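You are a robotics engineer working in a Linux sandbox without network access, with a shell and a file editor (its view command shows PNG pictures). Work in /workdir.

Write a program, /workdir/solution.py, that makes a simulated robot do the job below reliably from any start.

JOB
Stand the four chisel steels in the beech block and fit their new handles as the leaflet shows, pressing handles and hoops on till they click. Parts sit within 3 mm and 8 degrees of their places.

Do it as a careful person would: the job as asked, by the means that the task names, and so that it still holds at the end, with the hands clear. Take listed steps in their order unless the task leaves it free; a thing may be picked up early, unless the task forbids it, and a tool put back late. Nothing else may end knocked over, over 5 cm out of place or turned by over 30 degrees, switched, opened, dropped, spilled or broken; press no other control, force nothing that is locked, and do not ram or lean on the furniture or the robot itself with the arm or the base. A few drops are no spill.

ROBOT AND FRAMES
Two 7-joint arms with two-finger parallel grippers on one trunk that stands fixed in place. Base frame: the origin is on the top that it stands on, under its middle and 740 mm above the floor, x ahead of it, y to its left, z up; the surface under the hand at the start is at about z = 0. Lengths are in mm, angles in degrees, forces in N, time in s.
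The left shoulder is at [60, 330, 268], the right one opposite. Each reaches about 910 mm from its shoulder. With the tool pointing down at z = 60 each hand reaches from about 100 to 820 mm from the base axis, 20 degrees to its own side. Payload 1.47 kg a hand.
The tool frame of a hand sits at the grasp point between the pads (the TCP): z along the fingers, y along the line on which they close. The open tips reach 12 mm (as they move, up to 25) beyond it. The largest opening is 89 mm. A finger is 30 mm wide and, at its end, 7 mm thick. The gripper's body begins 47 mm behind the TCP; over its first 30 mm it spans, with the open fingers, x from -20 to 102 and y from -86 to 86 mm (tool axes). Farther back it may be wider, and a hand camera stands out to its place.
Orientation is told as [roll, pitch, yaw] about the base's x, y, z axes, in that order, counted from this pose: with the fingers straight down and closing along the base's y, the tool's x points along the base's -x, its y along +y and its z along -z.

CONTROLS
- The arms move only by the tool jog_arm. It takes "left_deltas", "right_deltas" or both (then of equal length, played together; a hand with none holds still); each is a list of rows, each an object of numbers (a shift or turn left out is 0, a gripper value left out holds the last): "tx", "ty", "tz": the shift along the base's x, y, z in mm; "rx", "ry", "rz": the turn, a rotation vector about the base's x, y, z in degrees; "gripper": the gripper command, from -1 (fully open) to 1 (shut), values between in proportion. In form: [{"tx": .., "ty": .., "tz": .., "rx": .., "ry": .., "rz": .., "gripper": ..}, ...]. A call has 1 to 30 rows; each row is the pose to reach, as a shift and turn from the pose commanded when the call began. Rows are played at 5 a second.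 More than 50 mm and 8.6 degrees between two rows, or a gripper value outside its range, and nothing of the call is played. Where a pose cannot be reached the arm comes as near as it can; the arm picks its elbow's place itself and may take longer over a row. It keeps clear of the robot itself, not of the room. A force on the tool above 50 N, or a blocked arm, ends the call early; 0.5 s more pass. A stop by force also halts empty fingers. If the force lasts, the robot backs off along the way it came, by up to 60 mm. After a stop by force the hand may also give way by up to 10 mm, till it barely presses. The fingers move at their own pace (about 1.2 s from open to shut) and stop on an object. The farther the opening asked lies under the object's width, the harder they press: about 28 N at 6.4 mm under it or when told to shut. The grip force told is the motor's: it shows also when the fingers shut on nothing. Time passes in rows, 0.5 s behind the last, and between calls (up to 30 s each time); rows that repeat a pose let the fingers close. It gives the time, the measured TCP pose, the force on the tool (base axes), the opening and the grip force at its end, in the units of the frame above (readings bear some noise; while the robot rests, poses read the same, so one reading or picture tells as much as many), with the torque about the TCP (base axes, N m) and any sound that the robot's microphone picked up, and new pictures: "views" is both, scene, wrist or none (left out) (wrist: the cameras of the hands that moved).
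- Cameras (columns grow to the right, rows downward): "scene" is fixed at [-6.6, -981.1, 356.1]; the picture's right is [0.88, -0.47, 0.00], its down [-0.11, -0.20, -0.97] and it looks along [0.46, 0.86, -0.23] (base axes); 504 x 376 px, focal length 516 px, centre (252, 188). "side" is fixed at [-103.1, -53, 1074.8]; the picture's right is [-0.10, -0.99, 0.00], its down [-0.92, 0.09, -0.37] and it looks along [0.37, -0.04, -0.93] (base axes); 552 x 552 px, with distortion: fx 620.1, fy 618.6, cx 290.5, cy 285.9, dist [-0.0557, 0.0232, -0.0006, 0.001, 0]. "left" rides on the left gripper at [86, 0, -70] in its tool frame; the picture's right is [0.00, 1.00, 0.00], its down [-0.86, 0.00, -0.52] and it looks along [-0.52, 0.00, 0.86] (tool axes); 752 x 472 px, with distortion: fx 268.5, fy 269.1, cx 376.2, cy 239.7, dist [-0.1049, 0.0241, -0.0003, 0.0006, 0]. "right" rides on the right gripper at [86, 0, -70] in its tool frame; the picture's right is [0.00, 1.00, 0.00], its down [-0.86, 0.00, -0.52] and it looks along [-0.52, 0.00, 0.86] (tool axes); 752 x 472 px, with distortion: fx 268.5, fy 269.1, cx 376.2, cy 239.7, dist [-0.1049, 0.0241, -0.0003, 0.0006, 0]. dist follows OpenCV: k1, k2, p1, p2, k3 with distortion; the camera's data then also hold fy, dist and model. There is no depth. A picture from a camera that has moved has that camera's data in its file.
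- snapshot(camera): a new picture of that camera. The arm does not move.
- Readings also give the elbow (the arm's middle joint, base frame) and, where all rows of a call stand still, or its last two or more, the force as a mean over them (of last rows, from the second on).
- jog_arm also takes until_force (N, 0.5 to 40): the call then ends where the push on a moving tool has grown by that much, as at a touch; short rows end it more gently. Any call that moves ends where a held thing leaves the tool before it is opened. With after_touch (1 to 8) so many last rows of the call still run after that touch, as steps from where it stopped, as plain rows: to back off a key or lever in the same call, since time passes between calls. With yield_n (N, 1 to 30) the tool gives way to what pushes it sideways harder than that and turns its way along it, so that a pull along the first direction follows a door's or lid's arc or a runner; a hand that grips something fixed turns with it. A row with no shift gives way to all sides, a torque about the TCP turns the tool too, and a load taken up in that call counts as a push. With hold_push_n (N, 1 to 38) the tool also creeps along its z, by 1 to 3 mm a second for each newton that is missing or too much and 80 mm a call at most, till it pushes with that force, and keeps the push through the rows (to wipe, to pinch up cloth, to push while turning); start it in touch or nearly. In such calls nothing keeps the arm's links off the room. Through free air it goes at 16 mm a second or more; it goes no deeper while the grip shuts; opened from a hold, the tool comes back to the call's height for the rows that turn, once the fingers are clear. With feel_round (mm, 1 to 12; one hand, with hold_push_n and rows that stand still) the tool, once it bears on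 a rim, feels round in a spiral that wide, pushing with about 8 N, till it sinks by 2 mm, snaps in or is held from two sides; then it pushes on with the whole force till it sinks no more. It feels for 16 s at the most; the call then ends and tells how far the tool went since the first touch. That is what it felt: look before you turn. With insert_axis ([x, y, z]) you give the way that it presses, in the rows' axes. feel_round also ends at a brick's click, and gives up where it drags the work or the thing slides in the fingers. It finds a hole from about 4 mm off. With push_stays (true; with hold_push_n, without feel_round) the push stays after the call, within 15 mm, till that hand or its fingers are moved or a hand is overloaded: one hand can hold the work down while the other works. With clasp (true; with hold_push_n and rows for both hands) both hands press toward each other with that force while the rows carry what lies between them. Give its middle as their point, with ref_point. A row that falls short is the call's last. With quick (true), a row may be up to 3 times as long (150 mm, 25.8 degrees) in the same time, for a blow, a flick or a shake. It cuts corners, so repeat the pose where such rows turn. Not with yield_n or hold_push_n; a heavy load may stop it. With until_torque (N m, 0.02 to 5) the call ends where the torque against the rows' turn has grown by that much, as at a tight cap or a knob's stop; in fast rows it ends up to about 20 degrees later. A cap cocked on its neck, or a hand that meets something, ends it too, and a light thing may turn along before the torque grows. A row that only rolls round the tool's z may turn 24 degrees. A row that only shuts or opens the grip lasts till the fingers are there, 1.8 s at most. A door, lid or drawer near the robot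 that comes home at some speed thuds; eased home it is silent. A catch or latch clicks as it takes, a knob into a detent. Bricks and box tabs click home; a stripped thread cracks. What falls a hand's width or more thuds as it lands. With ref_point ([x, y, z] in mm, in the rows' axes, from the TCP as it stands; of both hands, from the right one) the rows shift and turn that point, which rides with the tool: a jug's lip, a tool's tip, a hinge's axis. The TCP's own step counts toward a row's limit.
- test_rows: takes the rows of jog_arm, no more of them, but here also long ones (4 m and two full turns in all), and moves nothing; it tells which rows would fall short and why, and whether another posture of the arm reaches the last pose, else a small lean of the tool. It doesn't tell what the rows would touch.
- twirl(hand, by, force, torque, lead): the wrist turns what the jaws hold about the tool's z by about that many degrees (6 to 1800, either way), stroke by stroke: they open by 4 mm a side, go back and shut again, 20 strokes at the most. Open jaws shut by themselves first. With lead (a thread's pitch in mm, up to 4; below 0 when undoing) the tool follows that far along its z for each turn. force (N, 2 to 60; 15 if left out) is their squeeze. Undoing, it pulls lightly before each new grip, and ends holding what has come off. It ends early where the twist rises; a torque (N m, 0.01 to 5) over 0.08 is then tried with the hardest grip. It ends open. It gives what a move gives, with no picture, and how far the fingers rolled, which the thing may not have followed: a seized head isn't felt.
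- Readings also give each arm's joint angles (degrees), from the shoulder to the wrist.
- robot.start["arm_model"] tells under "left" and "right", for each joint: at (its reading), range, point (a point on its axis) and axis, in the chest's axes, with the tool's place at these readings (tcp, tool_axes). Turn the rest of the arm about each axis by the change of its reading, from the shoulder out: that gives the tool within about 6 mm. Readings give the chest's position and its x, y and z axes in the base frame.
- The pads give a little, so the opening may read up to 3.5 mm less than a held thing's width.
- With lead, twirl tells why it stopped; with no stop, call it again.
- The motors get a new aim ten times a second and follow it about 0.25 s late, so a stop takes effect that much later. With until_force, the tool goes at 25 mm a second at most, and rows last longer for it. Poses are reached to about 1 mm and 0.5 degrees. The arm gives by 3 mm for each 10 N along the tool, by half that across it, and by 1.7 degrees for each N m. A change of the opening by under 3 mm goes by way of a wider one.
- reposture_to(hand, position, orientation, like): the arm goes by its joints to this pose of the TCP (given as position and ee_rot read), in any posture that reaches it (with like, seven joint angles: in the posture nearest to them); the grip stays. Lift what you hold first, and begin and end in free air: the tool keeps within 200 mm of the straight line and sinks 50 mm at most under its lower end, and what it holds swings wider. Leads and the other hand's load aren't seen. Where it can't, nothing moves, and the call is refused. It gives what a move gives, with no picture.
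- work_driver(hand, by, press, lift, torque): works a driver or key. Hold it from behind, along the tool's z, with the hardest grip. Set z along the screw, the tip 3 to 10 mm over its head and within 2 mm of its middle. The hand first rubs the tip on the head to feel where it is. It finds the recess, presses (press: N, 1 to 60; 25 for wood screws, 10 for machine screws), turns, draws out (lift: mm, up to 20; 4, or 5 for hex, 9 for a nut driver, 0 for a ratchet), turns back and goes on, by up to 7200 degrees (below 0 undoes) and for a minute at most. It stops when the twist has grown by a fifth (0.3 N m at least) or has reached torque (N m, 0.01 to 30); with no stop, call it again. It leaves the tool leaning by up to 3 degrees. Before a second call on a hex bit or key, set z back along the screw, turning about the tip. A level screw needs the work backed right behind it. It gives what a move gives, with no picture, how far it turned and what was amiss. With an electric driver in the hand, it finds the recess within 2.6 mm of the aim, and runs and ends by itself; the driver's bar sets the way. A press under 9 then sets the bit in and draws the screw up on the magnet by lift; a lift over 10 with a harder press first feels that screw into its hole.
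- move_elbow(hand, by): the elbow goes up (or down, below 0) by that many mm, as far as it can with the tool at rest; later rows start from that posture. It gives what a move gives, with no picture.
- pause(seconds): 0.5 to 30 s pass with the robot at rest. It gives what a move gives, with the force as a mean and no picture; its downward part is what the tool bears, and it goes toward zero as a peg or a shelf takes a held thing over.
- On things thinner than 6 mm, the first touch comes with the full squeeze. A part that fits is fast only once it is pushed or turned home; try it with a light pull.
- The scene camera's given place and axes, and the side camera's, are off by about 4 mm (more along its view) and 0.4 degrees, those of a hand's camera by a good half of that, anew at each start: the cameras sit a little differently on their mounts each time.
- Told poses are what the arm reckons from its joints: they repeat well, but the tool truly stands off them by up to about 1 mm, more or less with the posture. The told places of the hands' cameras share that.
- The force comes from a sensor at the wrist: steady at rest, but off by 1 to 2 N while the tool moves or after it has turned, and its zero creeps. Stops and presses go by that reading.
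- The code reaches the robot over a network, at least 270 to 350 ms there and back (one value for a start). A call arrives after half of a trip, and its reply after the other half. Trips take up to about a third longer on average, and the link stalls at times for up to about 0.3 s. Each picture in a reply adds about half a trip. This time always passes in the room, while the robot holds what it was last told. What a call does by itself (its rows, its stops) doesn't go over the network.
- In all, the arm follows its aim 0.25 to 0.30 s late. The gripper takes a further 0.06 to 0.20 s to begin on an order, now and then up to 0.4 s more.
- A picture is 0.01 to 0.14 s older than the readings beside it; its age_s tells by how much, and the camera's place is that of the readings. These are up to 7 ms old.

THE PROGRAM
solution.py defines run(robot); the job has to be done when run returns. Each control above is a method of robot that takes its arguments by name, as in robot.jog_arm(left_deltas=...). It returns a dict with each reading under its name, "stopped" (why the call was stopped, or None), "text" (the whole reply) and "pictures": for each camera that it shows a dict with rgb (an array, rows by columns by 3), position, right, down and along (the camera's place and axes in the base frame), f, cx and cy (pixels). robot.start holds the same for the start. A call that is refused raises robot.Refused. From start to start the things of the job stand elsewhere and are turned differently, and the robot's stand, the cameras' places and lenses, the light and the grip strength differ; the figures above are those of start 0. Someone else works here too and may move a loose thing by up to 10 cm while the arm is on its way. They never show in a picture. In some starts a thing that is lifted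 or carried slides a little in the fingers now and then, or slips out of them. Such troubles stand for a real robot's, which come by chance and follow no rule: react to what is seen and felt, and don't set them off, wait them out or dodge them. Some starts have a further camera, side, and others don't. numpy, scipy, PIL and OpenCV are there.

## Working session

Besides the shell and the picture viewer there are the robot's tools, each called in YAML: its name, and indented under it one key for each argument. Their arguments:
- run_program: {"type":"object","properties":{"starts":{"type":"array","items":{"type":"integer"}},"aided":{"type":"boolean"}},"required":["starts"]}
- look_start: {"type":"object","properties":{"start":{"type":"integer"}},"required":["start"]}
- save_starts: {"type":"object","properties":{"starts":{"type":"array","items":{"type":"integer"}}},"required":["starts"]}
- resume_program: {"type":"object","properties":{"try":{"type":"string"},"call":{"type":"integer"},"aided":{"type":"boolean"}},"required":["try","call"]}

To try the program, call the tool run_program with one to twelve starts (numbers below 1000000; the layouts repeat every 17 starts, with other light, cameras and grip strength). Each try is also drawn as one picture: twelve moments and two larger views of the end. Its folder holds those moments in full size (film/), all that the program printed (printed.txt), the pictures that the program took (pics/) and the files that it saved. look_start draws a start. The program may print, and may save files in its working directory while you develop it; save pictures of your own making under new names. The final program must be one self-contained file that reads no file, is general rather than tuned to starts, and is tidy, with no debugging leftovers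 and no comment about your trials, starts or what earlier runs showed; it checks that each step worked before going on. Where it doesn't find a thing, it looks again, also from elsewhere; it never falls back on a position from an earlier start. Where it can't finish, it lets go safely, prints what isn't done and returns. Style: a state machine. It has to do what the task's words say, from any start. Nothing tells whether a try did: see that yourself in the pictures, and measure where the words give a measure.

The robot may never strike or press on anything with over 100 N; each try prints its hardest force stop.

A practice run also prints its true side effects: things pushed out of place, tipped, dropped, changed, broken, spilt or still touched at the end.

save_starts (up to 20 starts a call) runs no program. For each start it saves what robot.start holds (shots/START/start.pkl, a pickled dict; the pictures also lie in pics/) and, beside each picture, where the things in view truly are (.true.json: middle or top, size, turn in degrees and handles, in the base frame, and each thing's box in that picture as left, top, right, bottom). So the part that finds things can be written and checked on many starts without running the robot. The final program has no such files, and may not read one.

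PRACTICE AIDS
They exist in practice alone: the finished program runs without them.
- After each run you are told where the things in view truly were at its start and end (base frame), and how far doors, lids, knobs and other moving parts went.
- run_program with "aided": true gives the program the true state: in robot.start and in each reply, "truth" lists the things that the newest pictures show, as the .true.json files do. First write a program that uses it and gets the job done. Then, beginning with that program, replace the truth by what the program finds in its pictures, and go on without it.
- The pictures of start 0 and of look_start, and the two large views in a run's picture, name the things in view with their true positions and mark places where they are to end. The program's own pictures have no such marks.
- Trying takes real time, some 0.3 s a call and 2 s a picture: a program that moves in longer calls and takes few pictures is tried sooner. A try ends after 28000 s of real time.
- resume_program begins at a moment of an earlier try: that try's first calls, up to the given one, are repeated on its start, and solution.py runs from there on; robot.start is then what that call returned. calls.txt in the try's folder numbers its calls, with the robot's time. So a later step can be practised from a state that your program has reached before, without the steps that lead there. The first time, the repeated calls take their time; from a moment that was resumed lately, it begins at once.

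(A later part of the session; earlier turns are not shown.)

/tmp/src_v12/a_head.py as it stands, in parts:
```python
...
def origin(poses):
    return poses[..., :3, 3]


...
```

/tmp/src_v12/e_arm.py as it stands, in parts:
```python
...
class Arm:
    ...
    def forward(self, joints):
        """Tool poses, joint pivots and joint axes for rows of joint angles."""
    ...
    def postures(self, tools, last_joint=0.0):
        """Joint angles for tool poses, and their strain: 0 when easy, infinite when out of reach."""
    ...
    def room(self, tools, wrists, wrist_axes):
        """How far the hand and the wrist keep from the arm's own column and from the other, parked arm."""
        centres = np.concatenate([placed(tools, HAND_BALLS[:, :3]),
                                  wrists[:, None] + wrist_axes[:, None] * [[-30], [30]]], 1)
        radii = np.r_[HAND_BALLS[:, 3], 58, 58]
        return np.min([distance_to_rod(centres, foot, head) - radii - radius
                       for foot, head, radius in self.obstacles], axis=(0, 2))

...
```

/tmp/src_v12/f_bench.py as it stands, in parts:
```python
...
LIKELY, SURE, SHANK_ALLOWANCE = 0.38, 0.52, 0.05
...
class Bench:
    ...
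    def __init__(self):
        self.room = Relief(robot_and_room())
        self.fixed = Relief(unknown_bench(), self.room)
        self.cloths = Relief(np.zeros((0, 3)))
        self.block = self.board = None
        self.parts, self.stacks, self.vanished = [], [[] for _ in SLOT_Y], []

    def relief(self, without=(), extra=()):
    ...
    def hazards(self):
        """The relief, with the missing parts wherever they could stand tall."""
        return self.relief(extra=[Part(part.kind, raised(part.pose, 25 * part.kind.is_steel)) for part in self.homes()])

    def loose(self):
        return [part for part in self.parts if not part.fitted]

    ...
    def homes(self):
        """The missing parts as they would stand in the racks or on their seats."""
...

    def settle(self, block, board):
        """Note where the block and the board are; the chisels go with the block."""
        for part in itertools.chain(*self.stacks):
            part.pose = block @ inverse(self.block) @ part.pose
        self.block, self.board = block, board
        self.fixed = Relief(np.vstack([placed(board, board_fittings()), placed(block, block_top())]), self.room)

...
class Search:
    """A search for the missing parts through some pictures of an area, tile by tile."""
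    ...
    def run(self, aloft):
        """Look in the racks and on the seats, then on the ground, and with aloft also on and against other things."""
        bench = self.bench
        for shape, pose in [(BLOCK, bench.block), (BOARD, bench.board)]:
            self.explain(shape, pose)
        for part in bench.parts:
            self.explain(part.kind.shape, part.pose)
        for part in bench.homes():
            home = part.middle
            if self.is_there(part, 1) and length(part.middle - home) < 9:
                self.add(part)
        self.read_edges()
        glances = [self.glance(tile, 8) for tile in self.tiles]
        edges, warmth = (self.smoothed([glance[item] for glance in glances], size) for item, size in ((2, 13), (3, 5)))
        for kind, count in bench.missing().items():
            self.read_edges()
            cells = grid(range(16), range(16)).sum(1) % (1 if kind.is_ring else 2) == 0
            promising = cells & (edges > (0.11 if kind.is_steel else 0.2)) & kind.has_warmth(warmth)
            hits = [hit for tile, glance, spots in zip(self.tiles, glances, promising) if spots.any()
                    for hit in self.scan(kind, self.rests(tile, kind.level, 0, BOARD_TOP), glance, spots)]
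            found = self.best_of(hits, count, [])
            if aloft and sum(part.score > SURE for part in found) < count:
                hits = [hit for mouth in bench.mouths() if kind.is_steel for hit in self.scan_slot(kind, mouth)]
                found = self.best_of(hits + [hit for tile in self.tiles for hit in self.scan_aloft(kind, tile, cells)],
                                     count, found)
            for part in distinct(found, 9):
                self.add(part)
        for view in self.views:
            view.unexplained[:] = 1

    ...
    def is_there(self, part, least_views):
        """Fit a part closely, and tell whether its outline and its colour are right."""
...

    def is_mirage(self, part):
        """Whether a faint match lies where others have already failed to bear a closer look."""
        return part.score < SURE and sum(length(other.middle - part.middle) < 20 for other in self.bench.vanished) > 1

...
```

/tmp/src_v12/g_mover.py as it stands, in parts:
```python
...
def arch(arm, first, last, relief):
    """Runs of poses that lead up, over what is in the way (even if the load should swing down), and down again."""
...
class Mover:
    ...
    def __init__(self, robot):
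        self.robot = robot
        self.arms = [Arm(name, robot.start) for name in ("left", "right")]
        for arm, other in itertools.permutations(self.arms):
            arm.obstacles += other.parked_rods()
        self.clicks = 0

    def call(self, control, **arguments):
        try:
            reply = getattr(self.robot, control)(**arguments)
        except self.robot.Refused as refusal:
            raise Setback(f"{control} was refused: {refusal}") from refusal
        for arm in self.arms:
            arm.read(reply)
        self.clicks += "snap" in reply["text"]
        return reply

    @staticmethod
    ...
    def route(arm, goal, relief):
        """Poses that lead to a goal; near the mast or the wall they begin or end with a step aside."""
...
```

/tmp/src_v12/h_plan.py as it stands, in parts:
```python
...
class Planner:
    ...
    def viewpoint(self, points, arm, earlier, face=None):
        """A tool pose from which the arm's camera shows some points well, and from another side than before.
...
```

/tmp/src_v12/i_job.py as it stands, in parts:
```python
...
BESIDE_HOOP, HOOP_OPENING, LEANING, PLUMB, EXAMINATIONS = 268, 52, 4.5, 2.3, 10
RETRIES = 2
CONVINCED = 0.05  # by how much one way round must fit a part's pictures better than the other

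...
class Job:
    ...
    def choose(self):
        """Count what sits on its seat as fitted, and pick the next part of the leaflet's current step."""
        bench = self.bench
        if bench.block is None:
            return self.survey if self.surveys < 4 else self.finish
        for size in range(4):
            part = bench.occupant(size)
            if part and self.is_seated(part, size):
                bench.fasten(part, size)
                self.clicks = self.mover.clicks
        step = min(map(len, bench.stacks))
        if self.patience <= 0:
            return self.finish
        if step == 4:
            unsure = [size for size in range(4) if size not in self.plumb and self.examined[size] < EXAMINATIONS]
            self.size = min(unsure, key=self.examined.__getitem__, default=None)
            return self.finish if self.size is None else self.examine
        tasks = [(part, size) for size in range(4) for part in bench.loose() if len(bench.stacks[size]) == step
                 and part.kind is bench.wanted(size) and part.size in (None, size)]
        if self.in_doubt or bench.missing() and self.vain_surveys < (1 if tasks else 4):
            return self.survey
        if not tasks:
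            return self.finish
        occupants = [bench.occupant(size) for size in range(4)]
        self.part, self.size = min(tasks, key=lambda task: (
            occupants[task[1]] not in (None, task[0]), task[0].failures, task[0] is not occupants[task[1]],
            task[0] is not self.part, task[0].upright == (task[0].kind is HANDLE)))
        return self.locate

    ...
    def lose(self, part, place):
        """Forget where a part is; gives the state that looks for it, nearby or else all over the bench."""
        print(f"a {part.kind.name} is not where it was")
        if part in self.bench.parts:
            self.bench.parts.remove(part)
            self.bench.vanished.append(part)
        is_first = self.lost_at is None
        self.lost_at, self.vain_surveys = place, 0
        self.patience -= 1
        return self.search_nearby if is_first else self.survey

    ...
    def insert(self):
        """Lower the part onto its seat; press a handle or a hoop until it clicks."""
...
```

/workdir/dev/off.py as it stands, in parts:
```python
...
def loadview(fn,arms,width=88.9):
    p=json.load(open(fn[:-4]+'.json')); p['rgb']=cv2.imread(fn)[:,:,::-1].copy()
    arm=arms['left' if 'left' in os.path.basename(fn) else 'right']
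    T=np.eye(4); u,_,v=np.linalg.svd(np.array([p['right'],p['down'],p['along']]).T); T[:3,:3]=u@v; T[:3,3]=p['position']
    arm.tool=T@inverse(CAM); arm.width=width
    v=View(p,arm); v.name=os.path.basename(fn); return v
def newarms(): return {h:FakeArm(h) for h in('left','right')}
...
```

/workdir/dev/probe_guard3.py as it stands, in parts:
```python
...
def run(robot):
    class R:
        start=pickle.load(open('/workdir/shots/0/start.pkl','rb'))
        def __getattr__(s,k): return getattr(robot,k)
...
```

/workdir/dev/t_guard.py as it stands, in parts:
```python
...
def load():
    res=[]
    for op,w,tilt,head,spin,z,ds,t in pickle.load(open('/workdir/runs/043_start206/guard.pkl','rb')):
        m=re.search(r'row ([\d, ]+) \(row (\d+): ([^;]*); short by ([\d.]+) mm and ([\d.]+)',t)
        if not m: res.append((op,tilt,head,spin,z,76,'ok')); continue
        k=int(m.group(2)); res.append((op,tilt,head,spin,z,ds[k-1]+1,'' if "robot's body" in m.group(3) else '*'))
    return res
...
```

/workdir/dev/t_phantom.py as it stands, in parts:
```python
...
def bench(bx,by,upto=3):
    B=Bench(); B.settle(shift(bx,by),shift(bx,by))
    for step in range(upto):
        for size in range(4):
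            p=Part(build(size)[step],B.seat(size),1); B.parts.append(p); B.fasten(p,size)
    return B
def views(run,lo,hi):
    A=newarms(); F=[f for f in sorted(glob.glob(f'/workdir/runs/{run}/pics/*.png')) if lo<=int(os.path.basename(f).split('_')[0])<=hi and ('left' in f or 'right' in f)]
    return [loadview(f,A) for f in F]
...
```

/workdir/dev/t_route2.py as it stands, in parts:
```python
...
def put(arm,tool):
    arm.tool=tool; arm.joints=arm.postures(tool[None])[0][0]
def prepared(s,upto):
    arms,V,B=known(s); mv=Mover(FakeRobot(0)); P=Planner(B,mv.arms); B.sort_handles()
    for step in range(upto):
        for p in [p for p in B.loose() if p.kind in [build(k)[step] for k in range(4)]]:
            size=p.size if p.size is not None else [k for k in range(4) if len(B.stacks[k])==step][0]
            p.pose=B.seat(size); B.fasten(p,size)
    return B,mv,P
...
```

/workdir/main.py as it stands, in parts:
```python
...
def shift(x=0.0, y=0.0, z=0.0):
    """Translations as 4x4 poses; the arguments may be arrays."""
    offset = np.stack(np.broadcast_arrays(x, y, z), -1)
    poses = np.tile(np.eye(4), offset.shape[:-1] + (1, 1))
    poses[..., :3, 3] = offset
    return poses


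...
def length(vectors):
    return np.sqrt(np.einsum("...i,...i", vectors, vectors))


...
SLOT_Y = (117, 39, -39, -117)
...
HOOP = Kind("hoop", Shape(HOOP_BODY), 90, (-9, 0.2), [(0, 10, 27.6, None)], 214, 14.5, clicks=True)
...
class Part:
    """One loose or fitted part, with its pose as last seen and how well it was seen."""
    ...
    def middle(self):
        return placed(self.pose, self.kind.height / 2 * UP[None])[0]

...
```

```bash
cd /workdir && for d in runs/0[2-4]*; do grep -q "All four" $d/printed.txt 2>/dev/null && echo "$(tail -1 $d/calls.txt | cut -d' ' -f2) $d"; done | sort -n | tail -6
python - <<'E'
import sys,pickle; sys.path.insert(0,'dev'); from sub import sub
s=pickle.load(open('shots/0/start.pkl','rb')); print([k for k in s][:8], s.get('t'))
sub('f_bench.py','''        self.parts, self.stacks, self.vanished = [], [[] for _ in SLOT_Y], []
''','''        self.parts, self.stacks, self.vanished, self.hoops_lost_at = [], [[] for _ in SLOT_Y], [], []
''')
sub('f_bench.py','''    def settle(self, block, board):''','''    def could_be_home(self, part):
        """A handle's bare top looks much like a hoop, so a hoop counts there only if one was lost right over it."""
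        return part.kind is not HOOP or any(length((place - part.middle)[:2]) < 39 for place in self.hoops_lost_at)

    def settle(self, block, board):''')
sub('f_bench.py','''        for part in bench.homes():
            home''','''        for part in filter(bench.could_be_home, bench.homes()):
            home''')
sub('i_job.py','''        is_first = self.lost_at is None
''','''        if part.kind is HOOP:
            self.bench.hoops_lost_at.append(place)
        is_first = self.lost_at is None
''')
E
bash dev/build.sh; awk 'length>120' main.py; cat > dev/t_phantom2.py <<'E'
from t_phantom import *
for place in (None,np.array([340,205,304.])):
    B=bench(335,100); V=views('048_start268',541,548)
    if place is not None: B.hoops_lost_at.append(place)
    for xy in ((223,-293),(485,-242),(237,-20)): B.parts.append(Part(HOOP,shift(*xy,12),1))
    known=list(B.parts); Search(B,V,np.array([340,205])[:,None]+(-120,120)).run(True)
    print(place,[p.middle.round() for p in B.homes() if B.could_be_home(p)],[(p.kind.name,p.middle.round(),round(p.score,2)) for p in B.parts if p not in known])
E
cd dev; timeout 60 python t_phantom2.py; grep -n '"t"\|\["t' *.py | head -3
```

```text
1449.1 runs/032_start125
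1463.0 runs/047_start239
1493.3 runs/029_start109
1602.2 runs/047_start253
1656.1 runs/036_start143
1924.6 runs/038_start177
['stopped', 'text', 't', 'left_position', 'left_ee_rot', 'left_wrist_force', 'left_wrist_torque', 'left_gripper_width'] 0.0
None [] [('hoop', array([381., 204.,  26.]), np.float64(0.4))]
[340. 205. 304.] [] [('hoop', array([337., 217., 258.]), np.float64(0.41))]
```

```bash
cd /workdir && python - <<'E'
import sys; sys.path.insert(0,'dev'); from sub import sub
sub('f_bench.py','''    def could_be_home(self, part):
        """A handle's bare top looks much like a hoop, so a hoop counts there only if one was lost right over it."""
        return part.kind is not HOOP or any(length((place - part.middle)[:2]) < 39 for place in self.hoops_lost_at)

''','')
sub('f_bench.py','''        for part in filter(bench.could_be_home, bench.homes()):
            home = part.middle
            if self.is_there(part, 1) and length(part.middle - home) < 9:''','''        for part in bench.homes():
            home = part.middle
            if self.is_there(part, 1) and length(part.middle - home) < 9 and not self.is_bare_top(part):''')
sub('f_bench.py','''    def is_mirage(self, part):''','''    def is_bare_top(self, part):
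        """A handle's top looks much like a hoop: one counts there only if it was lost over it and shows clearly."""
        was_lost_here = any(length((place - part.middle)[:2]) < 39 for place in self.bench.hoops_lost_at)
        return part.kind is HOOP and not (was_lost_here and part.score > SURE)

    def is_mirage(self, part):''')
sub('g_mover.py','''        self.clicks = 0

    def call''','''        self.clicks, self.time = 0, robot.start["t"]

    def call''')
sub('g_mover.py','''        self.clicks += "snap" in reply["text"]
''','''        self.clicks += "snap" in reply["text"]
        self.time = reply.get("t", self.time)
''')
sub('i_job.py','RETRIES = 2\n','RETRIES, TIME_LIMIT = 2, 2400\n')
sub('i_job.py','''        if self.patience <= 0:
            return self.finish''','''        if self.patience <= 0 or self.mover.time > TIME_LIMIT:
            return self.finish''')
E
bash dev/build.sh; awk 'length>120' main.py; sed -i 's/\[p.middle.round() for p in B.homes() if B.could_be_home(p)\],//' dev/t_phantom2.py; (cd dev; timeout 60 python t_phantom2.py); diff /tmp/solution_048.py main.py; cp main.py solution.py; cp main.py /tmp/solution_049.py; cp -r src /tmp/src_v13
```

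```text
None [('hoop', array([381., 204.,  26.]), np.float64(0.4))]
[340. 205. 304.] [('hoop', array([381., 204.,  26.]), np.float64(0.4))]
975c975
<         self.parts, self.stacks, self.vanished = [], [[] for _ in SLOT_Y], []
---
>         self.parts, self.stacks, self.vanished, self.hoops_lost_at = [], [[] for _ in SLOT_Y], [], []
1265c1265
<             if self.is_there(part, 1) and length(part.middle - home) < 9:
---
>             if self.is_there(part, 1) and length(part.middle - home) < 9 and not self.is_bare_top(part):
1388a1389,1393
>     def is_bare_top(self, part):
>         """A handle's top looks much like a hoop: one counts there only if it was lost over it and shows clearly."""
>         was_lost_here = any(length((place - part.middle)[:2]) < 39 for place in self.bench.hoops_lost_at)
>         return part.kind is HOOP and not (was_lost_here and part.score > SURE)
> 
1470c1475
<         self.clicks = 0
---
>         self.clicks, self.time = 0, robot.start["t"]
1479a1485
>         self.time = reply.get("t", self.time)
1924c1930
< RETRIES = 2
---
> RETRIES, TIME_LIMIT = 2, 2400
1975c1981
<         if self.patience <= 0:
---
>         if self.patience <= 0 or self.mover.time > TIME_LIMIT:
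2044a2051,2052
>         if part.kind is HOOP:
>             self.bench.hoops_lost_at.append(place)
```

```bash
cd /workdir && grep -l "blocked" runs/0[3-4]*/printed.txt; grep -h "blocked" runs/0[3-4]*/printed.txt | cut -c1-140 | sort | uniq -c; python - <<'E'
import json,glob,numpy as np
d='runs/048_start273'
C=[l.split() for l in open(d+'/calls.txt')]
print(' '.join(f"{c[0]}:{c[1]}{c[3][0]}" for c in C[60:330]))
for f in sorted(glob.glob(d+'/pics/*left.json')):
    j=json.load(open(f)); print(f.split('/')[-1][:3],np.round(j['position']).astype(int).tolist(),end='; ')
E
```

```text
runs/048_start273/printed.txt
      1 locate: the left arm was stopped: stopped in row 9 (left hand): the arm was blocked (arm near the robot's body); the commanded pose is now t
61:155.2j 62:155.8t 63:157.2j 64:161.9j 65:164.1j 66:166.2j 67:166.5t 68:169.5j 69:171.0m 70:171.3t 71:173.7j 72:179.0j 73:180.8j 74:182.7j 75:183.4t 76:187.2j 77:192.3j 78:192.7t 79:195.8j 80:196.3t 81:197.8j 82:202.5j 83:204.5j 84:206.6j 85:207.0t 86:210.7j 87:211.1t 88:213.6j 89:219.0j 90:220.8j 91:222.5j 92:223.2t 93:226.3j 94:226.9t 95:231.6j 96:237.7j 97:238.1t 98:242.5j 99:243.0t 100:244.5j 101:247.9j 102:249.9j 103:252.0j 104:252.4t 105:257.6j 106:259.7m 107:260.1t 108:263.9j 109:264.3t 110:270.4j 111:270.8t 112:273.1j 113:278.4j 114:280.3j 115:281.8j 116:282.4t 117:285.2j 118:285.9t 119:288.2j 120:291.7j 121:292.0t 122:294.0j 123:294.6t 124:296.0j 125:299.2j 126:301.2j 127:303.3j 128:303.7t 129:306.3j 130:306.8t 131:308.6j 132:313.1j 133:315.0j 134:316.8j 135:317.4t 136:320.8j 137:321.5t 138:325.4j 139:328.6j 140:334.9j 141:337.0r 142:337.5t 143:344.3j 144:346.1j 145:347.7m 146:348.1t 147:349.5j 148:352.8j 149:354.8j 150:356.9j 151:357.3t 152:359.8j 153:360.2t 154:362.1j 155:366.7j 156:368.6j 157:370.0j 158:377.2j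 159:378.5j 160:380.1r 161:380.4t 162:383.8j 163:384.7t 164:387.7j 165:391.0j 166:391.4t 167:395.6j 168:396.2t 169:397.6j 170:400.9j 171:403.0j 172:405.0j 173:405.4t 174:409.5j 175:411.0m 176:411.4t 177:413.3j 178:417.8j 179:419.7j 180:421.2j 181:421.9t 182:426.3j 183:426.9t 184:430.7j 185:433.9j 186:434.4t 187:435.8j 188:436.3t 189:437.8j 190:441.4j 191:442.8j 192:444.8j 193:447.1j 194:447.5t 195:452.2j 196:452.7t 197:454.4j 198:456.5j 199:460.8j 200:462.7j 201:464.3j 202:470.5j 203:472.0r 204:472.4t 205:479.0j 206:480.7m 207:483.9j 208:484.3t 209:488.2j 210:489.9m 211:490.4t 212:491.8j 213:498.3j 214:500.4j 215:502.4j 216:502.8t 217:506.0j 218:506.5t 219:508.5j 220:512.9j 221:514.7j 222:516.6j 223:518.0j 224:518.5t 225:522.7j 226:525.9j 227:526.2t 228:527.8j 229:528.4t 230:529.8j 231:536.3j 232:538.3j 233:540.5j 234:540.9t 235:544.5j 236:545.0t 237:547.0j 238:551.4j 239:553.2j 240:555.1j 241:556.5j 242:557.0t 243:561.1j 244:564.3j 245:564.7t 246:566.4j 247:567.0t 248:568.5j 249:575.0j 250:577.0j 251:579.0j 252:579.4t 253:582.6j 254:583.1t 255:584.8j 256:586.9j 257:591.3j 258:593.2j 259:594.7j 260:595.1t 261:598.6j 262:601.7j 263:602.0t 264:603.7j 265:604.3t 266:605.7j 267:612.4j 268:614.4j 269:616.5j 270:616.9t 271:619.7j 272:620.2t 273:621.9j 274:624.0j 275:628.3j 276:629.9j 277:631.8j 278:633.2j 279:639.6j 280:641.3r 281:641.6t 282:647.0j 283:647.7t 284:649.7j 285:650.4t 286:651.9j 287:654.9j 288:655.2t 289:656.7j 290:657.2t 291:658.6j 292:661.6j 293:663.7j 294:665.9j 295:666.3t 296:669.5j 297:670.0t 298:671.9j 299:675.1j 300:676.9j 301:678.5j 302:678.9t 303:682.0j 304:682.6t 305:685.6j 306:688.4j 307:688.7t 308:695.6j 309:699.0j 310:699.5t 311:700.9j 312:703.8j 313:705.8j 314:707.9j 315:708.2t 316:711.7j 317:712.1t 318:713.8j 319:715.8j 320:718.8j 321:720.6j 322:722.3j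 323:722.8t 324:725.4j 325:727.1j 326:727.5t 327:729.6j 328:731.3m 329:731.7t 330:738.0j
000 [244, 212, 427]; 005 [316, 129, 299]; 007 [176, 239, 319]; 011 [338, 397, 300]; 014 [234, 423, 319]; 018 [263, 77, 299]; 022 [567, 119, 299]; 024 [566, 320, 300]; 052 [479, 281, 244]; 056 [503, 385, 270]; 065 [372, 268, 301]; 073 [374, 269, 236]; 075 [443, 523, 244]; 079 [425, 460, 268]; 087 [372, 189, 301]; 095 [374, 182, 271]; 097 [480, 568, 243]; 101 [504, 461, 270]; 109 [372, 112, 301]; 115 [374, 110, 260]; 117 [564, 130, 243]; 119 [462, -49, 244]; 123 [454, 133, 181]; 131 [156, 33, 219]; 137 [412, -1, 251]; 143 [412, 2, 186]; 145 [517, 152, 243]; 147 [475, 109, 98]; 151 [473, 110, 136]; 159 [373, 242, 289]; 164 [370, 242, 267]; 166 [262, 30, 244]; 169 [94, 72, 128]; 195 [483, 448, 244]; 197 [379, 420, 110]; 201 [465, 508, 136]; 208 [313, 27, 292]; 215 [309, 29, 239]; 217 [434, 556, 244]; 219 [316, 644, 87]; 223 [315, 665, 77]; 231 [399, 33, 242]; 233 [401, 34, 243]; 238 [400, 33, 208]; 325 [469, 25, 244]; 327 [472, 83, 109]; 329 [472, 83, 109]; 332 [462, 82, 110]; 339 [376, 315, 353]; 347 [531, 57, 244]; 349 [455, 133, 98]; 353 [340, 76, 131]; 360 [217, 191, 377]; 363 [222, 189, 378]; 369 [113, 93, 272]; 372 [125, 132, 305]; 375 [298, 324, 284]; 378 [206, 22, 223]; 381 [33, 109, 244]; 410 [174, 69, 223]; 413 [217, 143, 183]; 416 [174, 108, 84]; 424 [293, -76, 328]; 426 [280, -79, 328]; 432 [287, 181, 370]; 439 [286, 182, 370]; 447 [286, 181, 370]; 449 [285, 101, 369]; 456 [286, 104, 370]; 458 [287, 25, 369]; 466 [286, 25, 369]; 473 [286, 25, 370]; 475 [286, -53, 369]; 483 [286, -53, 368]; 485 [287, 102, 370]; 492 [286, 102, 370]; 494 [286, -54, 370]; 496 [287, 181, 370]; 498 [286, 25, 370]; 
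```

```bash
cd /workdir && awk '$1>=328 && $1<=350 {printf "%s:%s%s ",$1,$2,substr($4,1,1)}' runs/048_start273/calls.txt; echo; cat > dev/t_273.py <<'E'
from t_route2 import *
B,mv,P=prepared(35,3); arm=mv.arms[0]; put(mv.arms[1],mv.arms[1].parked)
for p in B.loose(): print(p.kind.name,p.middle.round())
for n,size in ((339,None),(363,None)):
    A=newarms(); v=loadview(f'/workdir/runs/048_start273/pics/{n}_left.png',A); t=A['left'].tool.copy(); t[2,3]=285
    put(arm,t); print('from',origin(t).round(),'xaxis',t[:3,0].round(2),arm.joints.round())
    for p in B.loose():
        if p.middle[1]<0: continue
        arm.shunned=[]; g=P.viewpoint(p.points,arm,[],None); rel=B.hazards()
        direct=bool(arch(arm,arm.tool,g,rel)); w=mv.route(arm,g,rel)
        j,st=arm.postures(w); _,pv,ax=arm.forward(j)
        print('  to',p.middle.round(),origin(g).round(),'direct',direct,len(w),'row9',origin(w[min(8,len(w)-1)]).round(),'room',arm.room(w,pv[:,5],ax[:,5]).round().tolist())
E
cd dev; timeout 60 python t_273.py
```

```text
328:731.3m 329:731.7t 330:738.0j 331:739.6m 332:740.0t 333:744.2j 334:745.7m 335:746.2t 336:750.9j 337:757.8j 338:760.0r 339:760.4t 340:766.3j 341:768.3m 342:768.8t 343:770.8j 344:773.7j 345:774.1t 346:776.0j 347:776.5t 348:778.0j 349:781.0j 350:783.0j 
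hoop [364.  84.  17.]
hoop [410.  57.  18.]
hoop [  90. -209.    6.]
hoop [172. 220.  17.]
from [288. 264. 285.] xaxis [ 0.83  0.48 -0.27] [ 11. -38.  -3. 139.   7.  91.  38.]
  to [364.  84.  17.] [385.  84. 193.] direct True 8 row9 [385.  84. 193.] room [169.0, 200.0, 224.0, 249.0, 274.0, 300.0, 300.0, 296.0]
  to [410.  57.  18.] [431.  57. 193.] direct True 9 row9 [431.  57. 193.] room [171.0, 205.0, 234.0, 264.0, 293.0, 323.0, 349.0, 349.0, 344.0]
  to [172. 220.  17.] [172. 177. 201.] direct True 19 row9 [231. 206. 280.] room [134.0, 132.0, 131.0, 130.0, 129.0, 128.0, 127.0, 125.0, 124.0, 121.0, 116.0, 112.0, 107.0, 103.0, 99.0, 94.0, 90.0, 90.0, 90.0]
from [306. 189. 285.] xaxis [-1.    0.    0.02] [  30.  -38.   -0.  140.    1.   79. -151.]
  to [364.  84.  17.] [382.  74. 193.] direct True 23 row9 [342. 143. 280.] room [160.0, 174.0, 188.0, 193.0, 197.0, 202.0, 208.0, 214.0, 220.0, 228.0, 236.0, 244.0, 253.0, 263.0, 273.0, 281.0, 287.0, 291.0, 297.0, 302.0, 308.0, 308.0, 308.0]
  to [410.  57.  18.] [410.  36. 193.] direct True 15 row9 [383.  88. 240.] room [167.0, 187.0, 208.0, 220.0, 231.0, 241.0, 253.0, 265.0, 279.0, 279.0, 277.0, 276.0, 277.0, 277.0, 277.0]
  to [172. 220.  17.] [151. 183. 196.] direct True 11 row9 [151. 183. 205.] room [148.0, 149.0, 138.0, 125.0, 107.0, 91.0, 78.0, 68.0, 60.0, 60.0, 60.0]
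```

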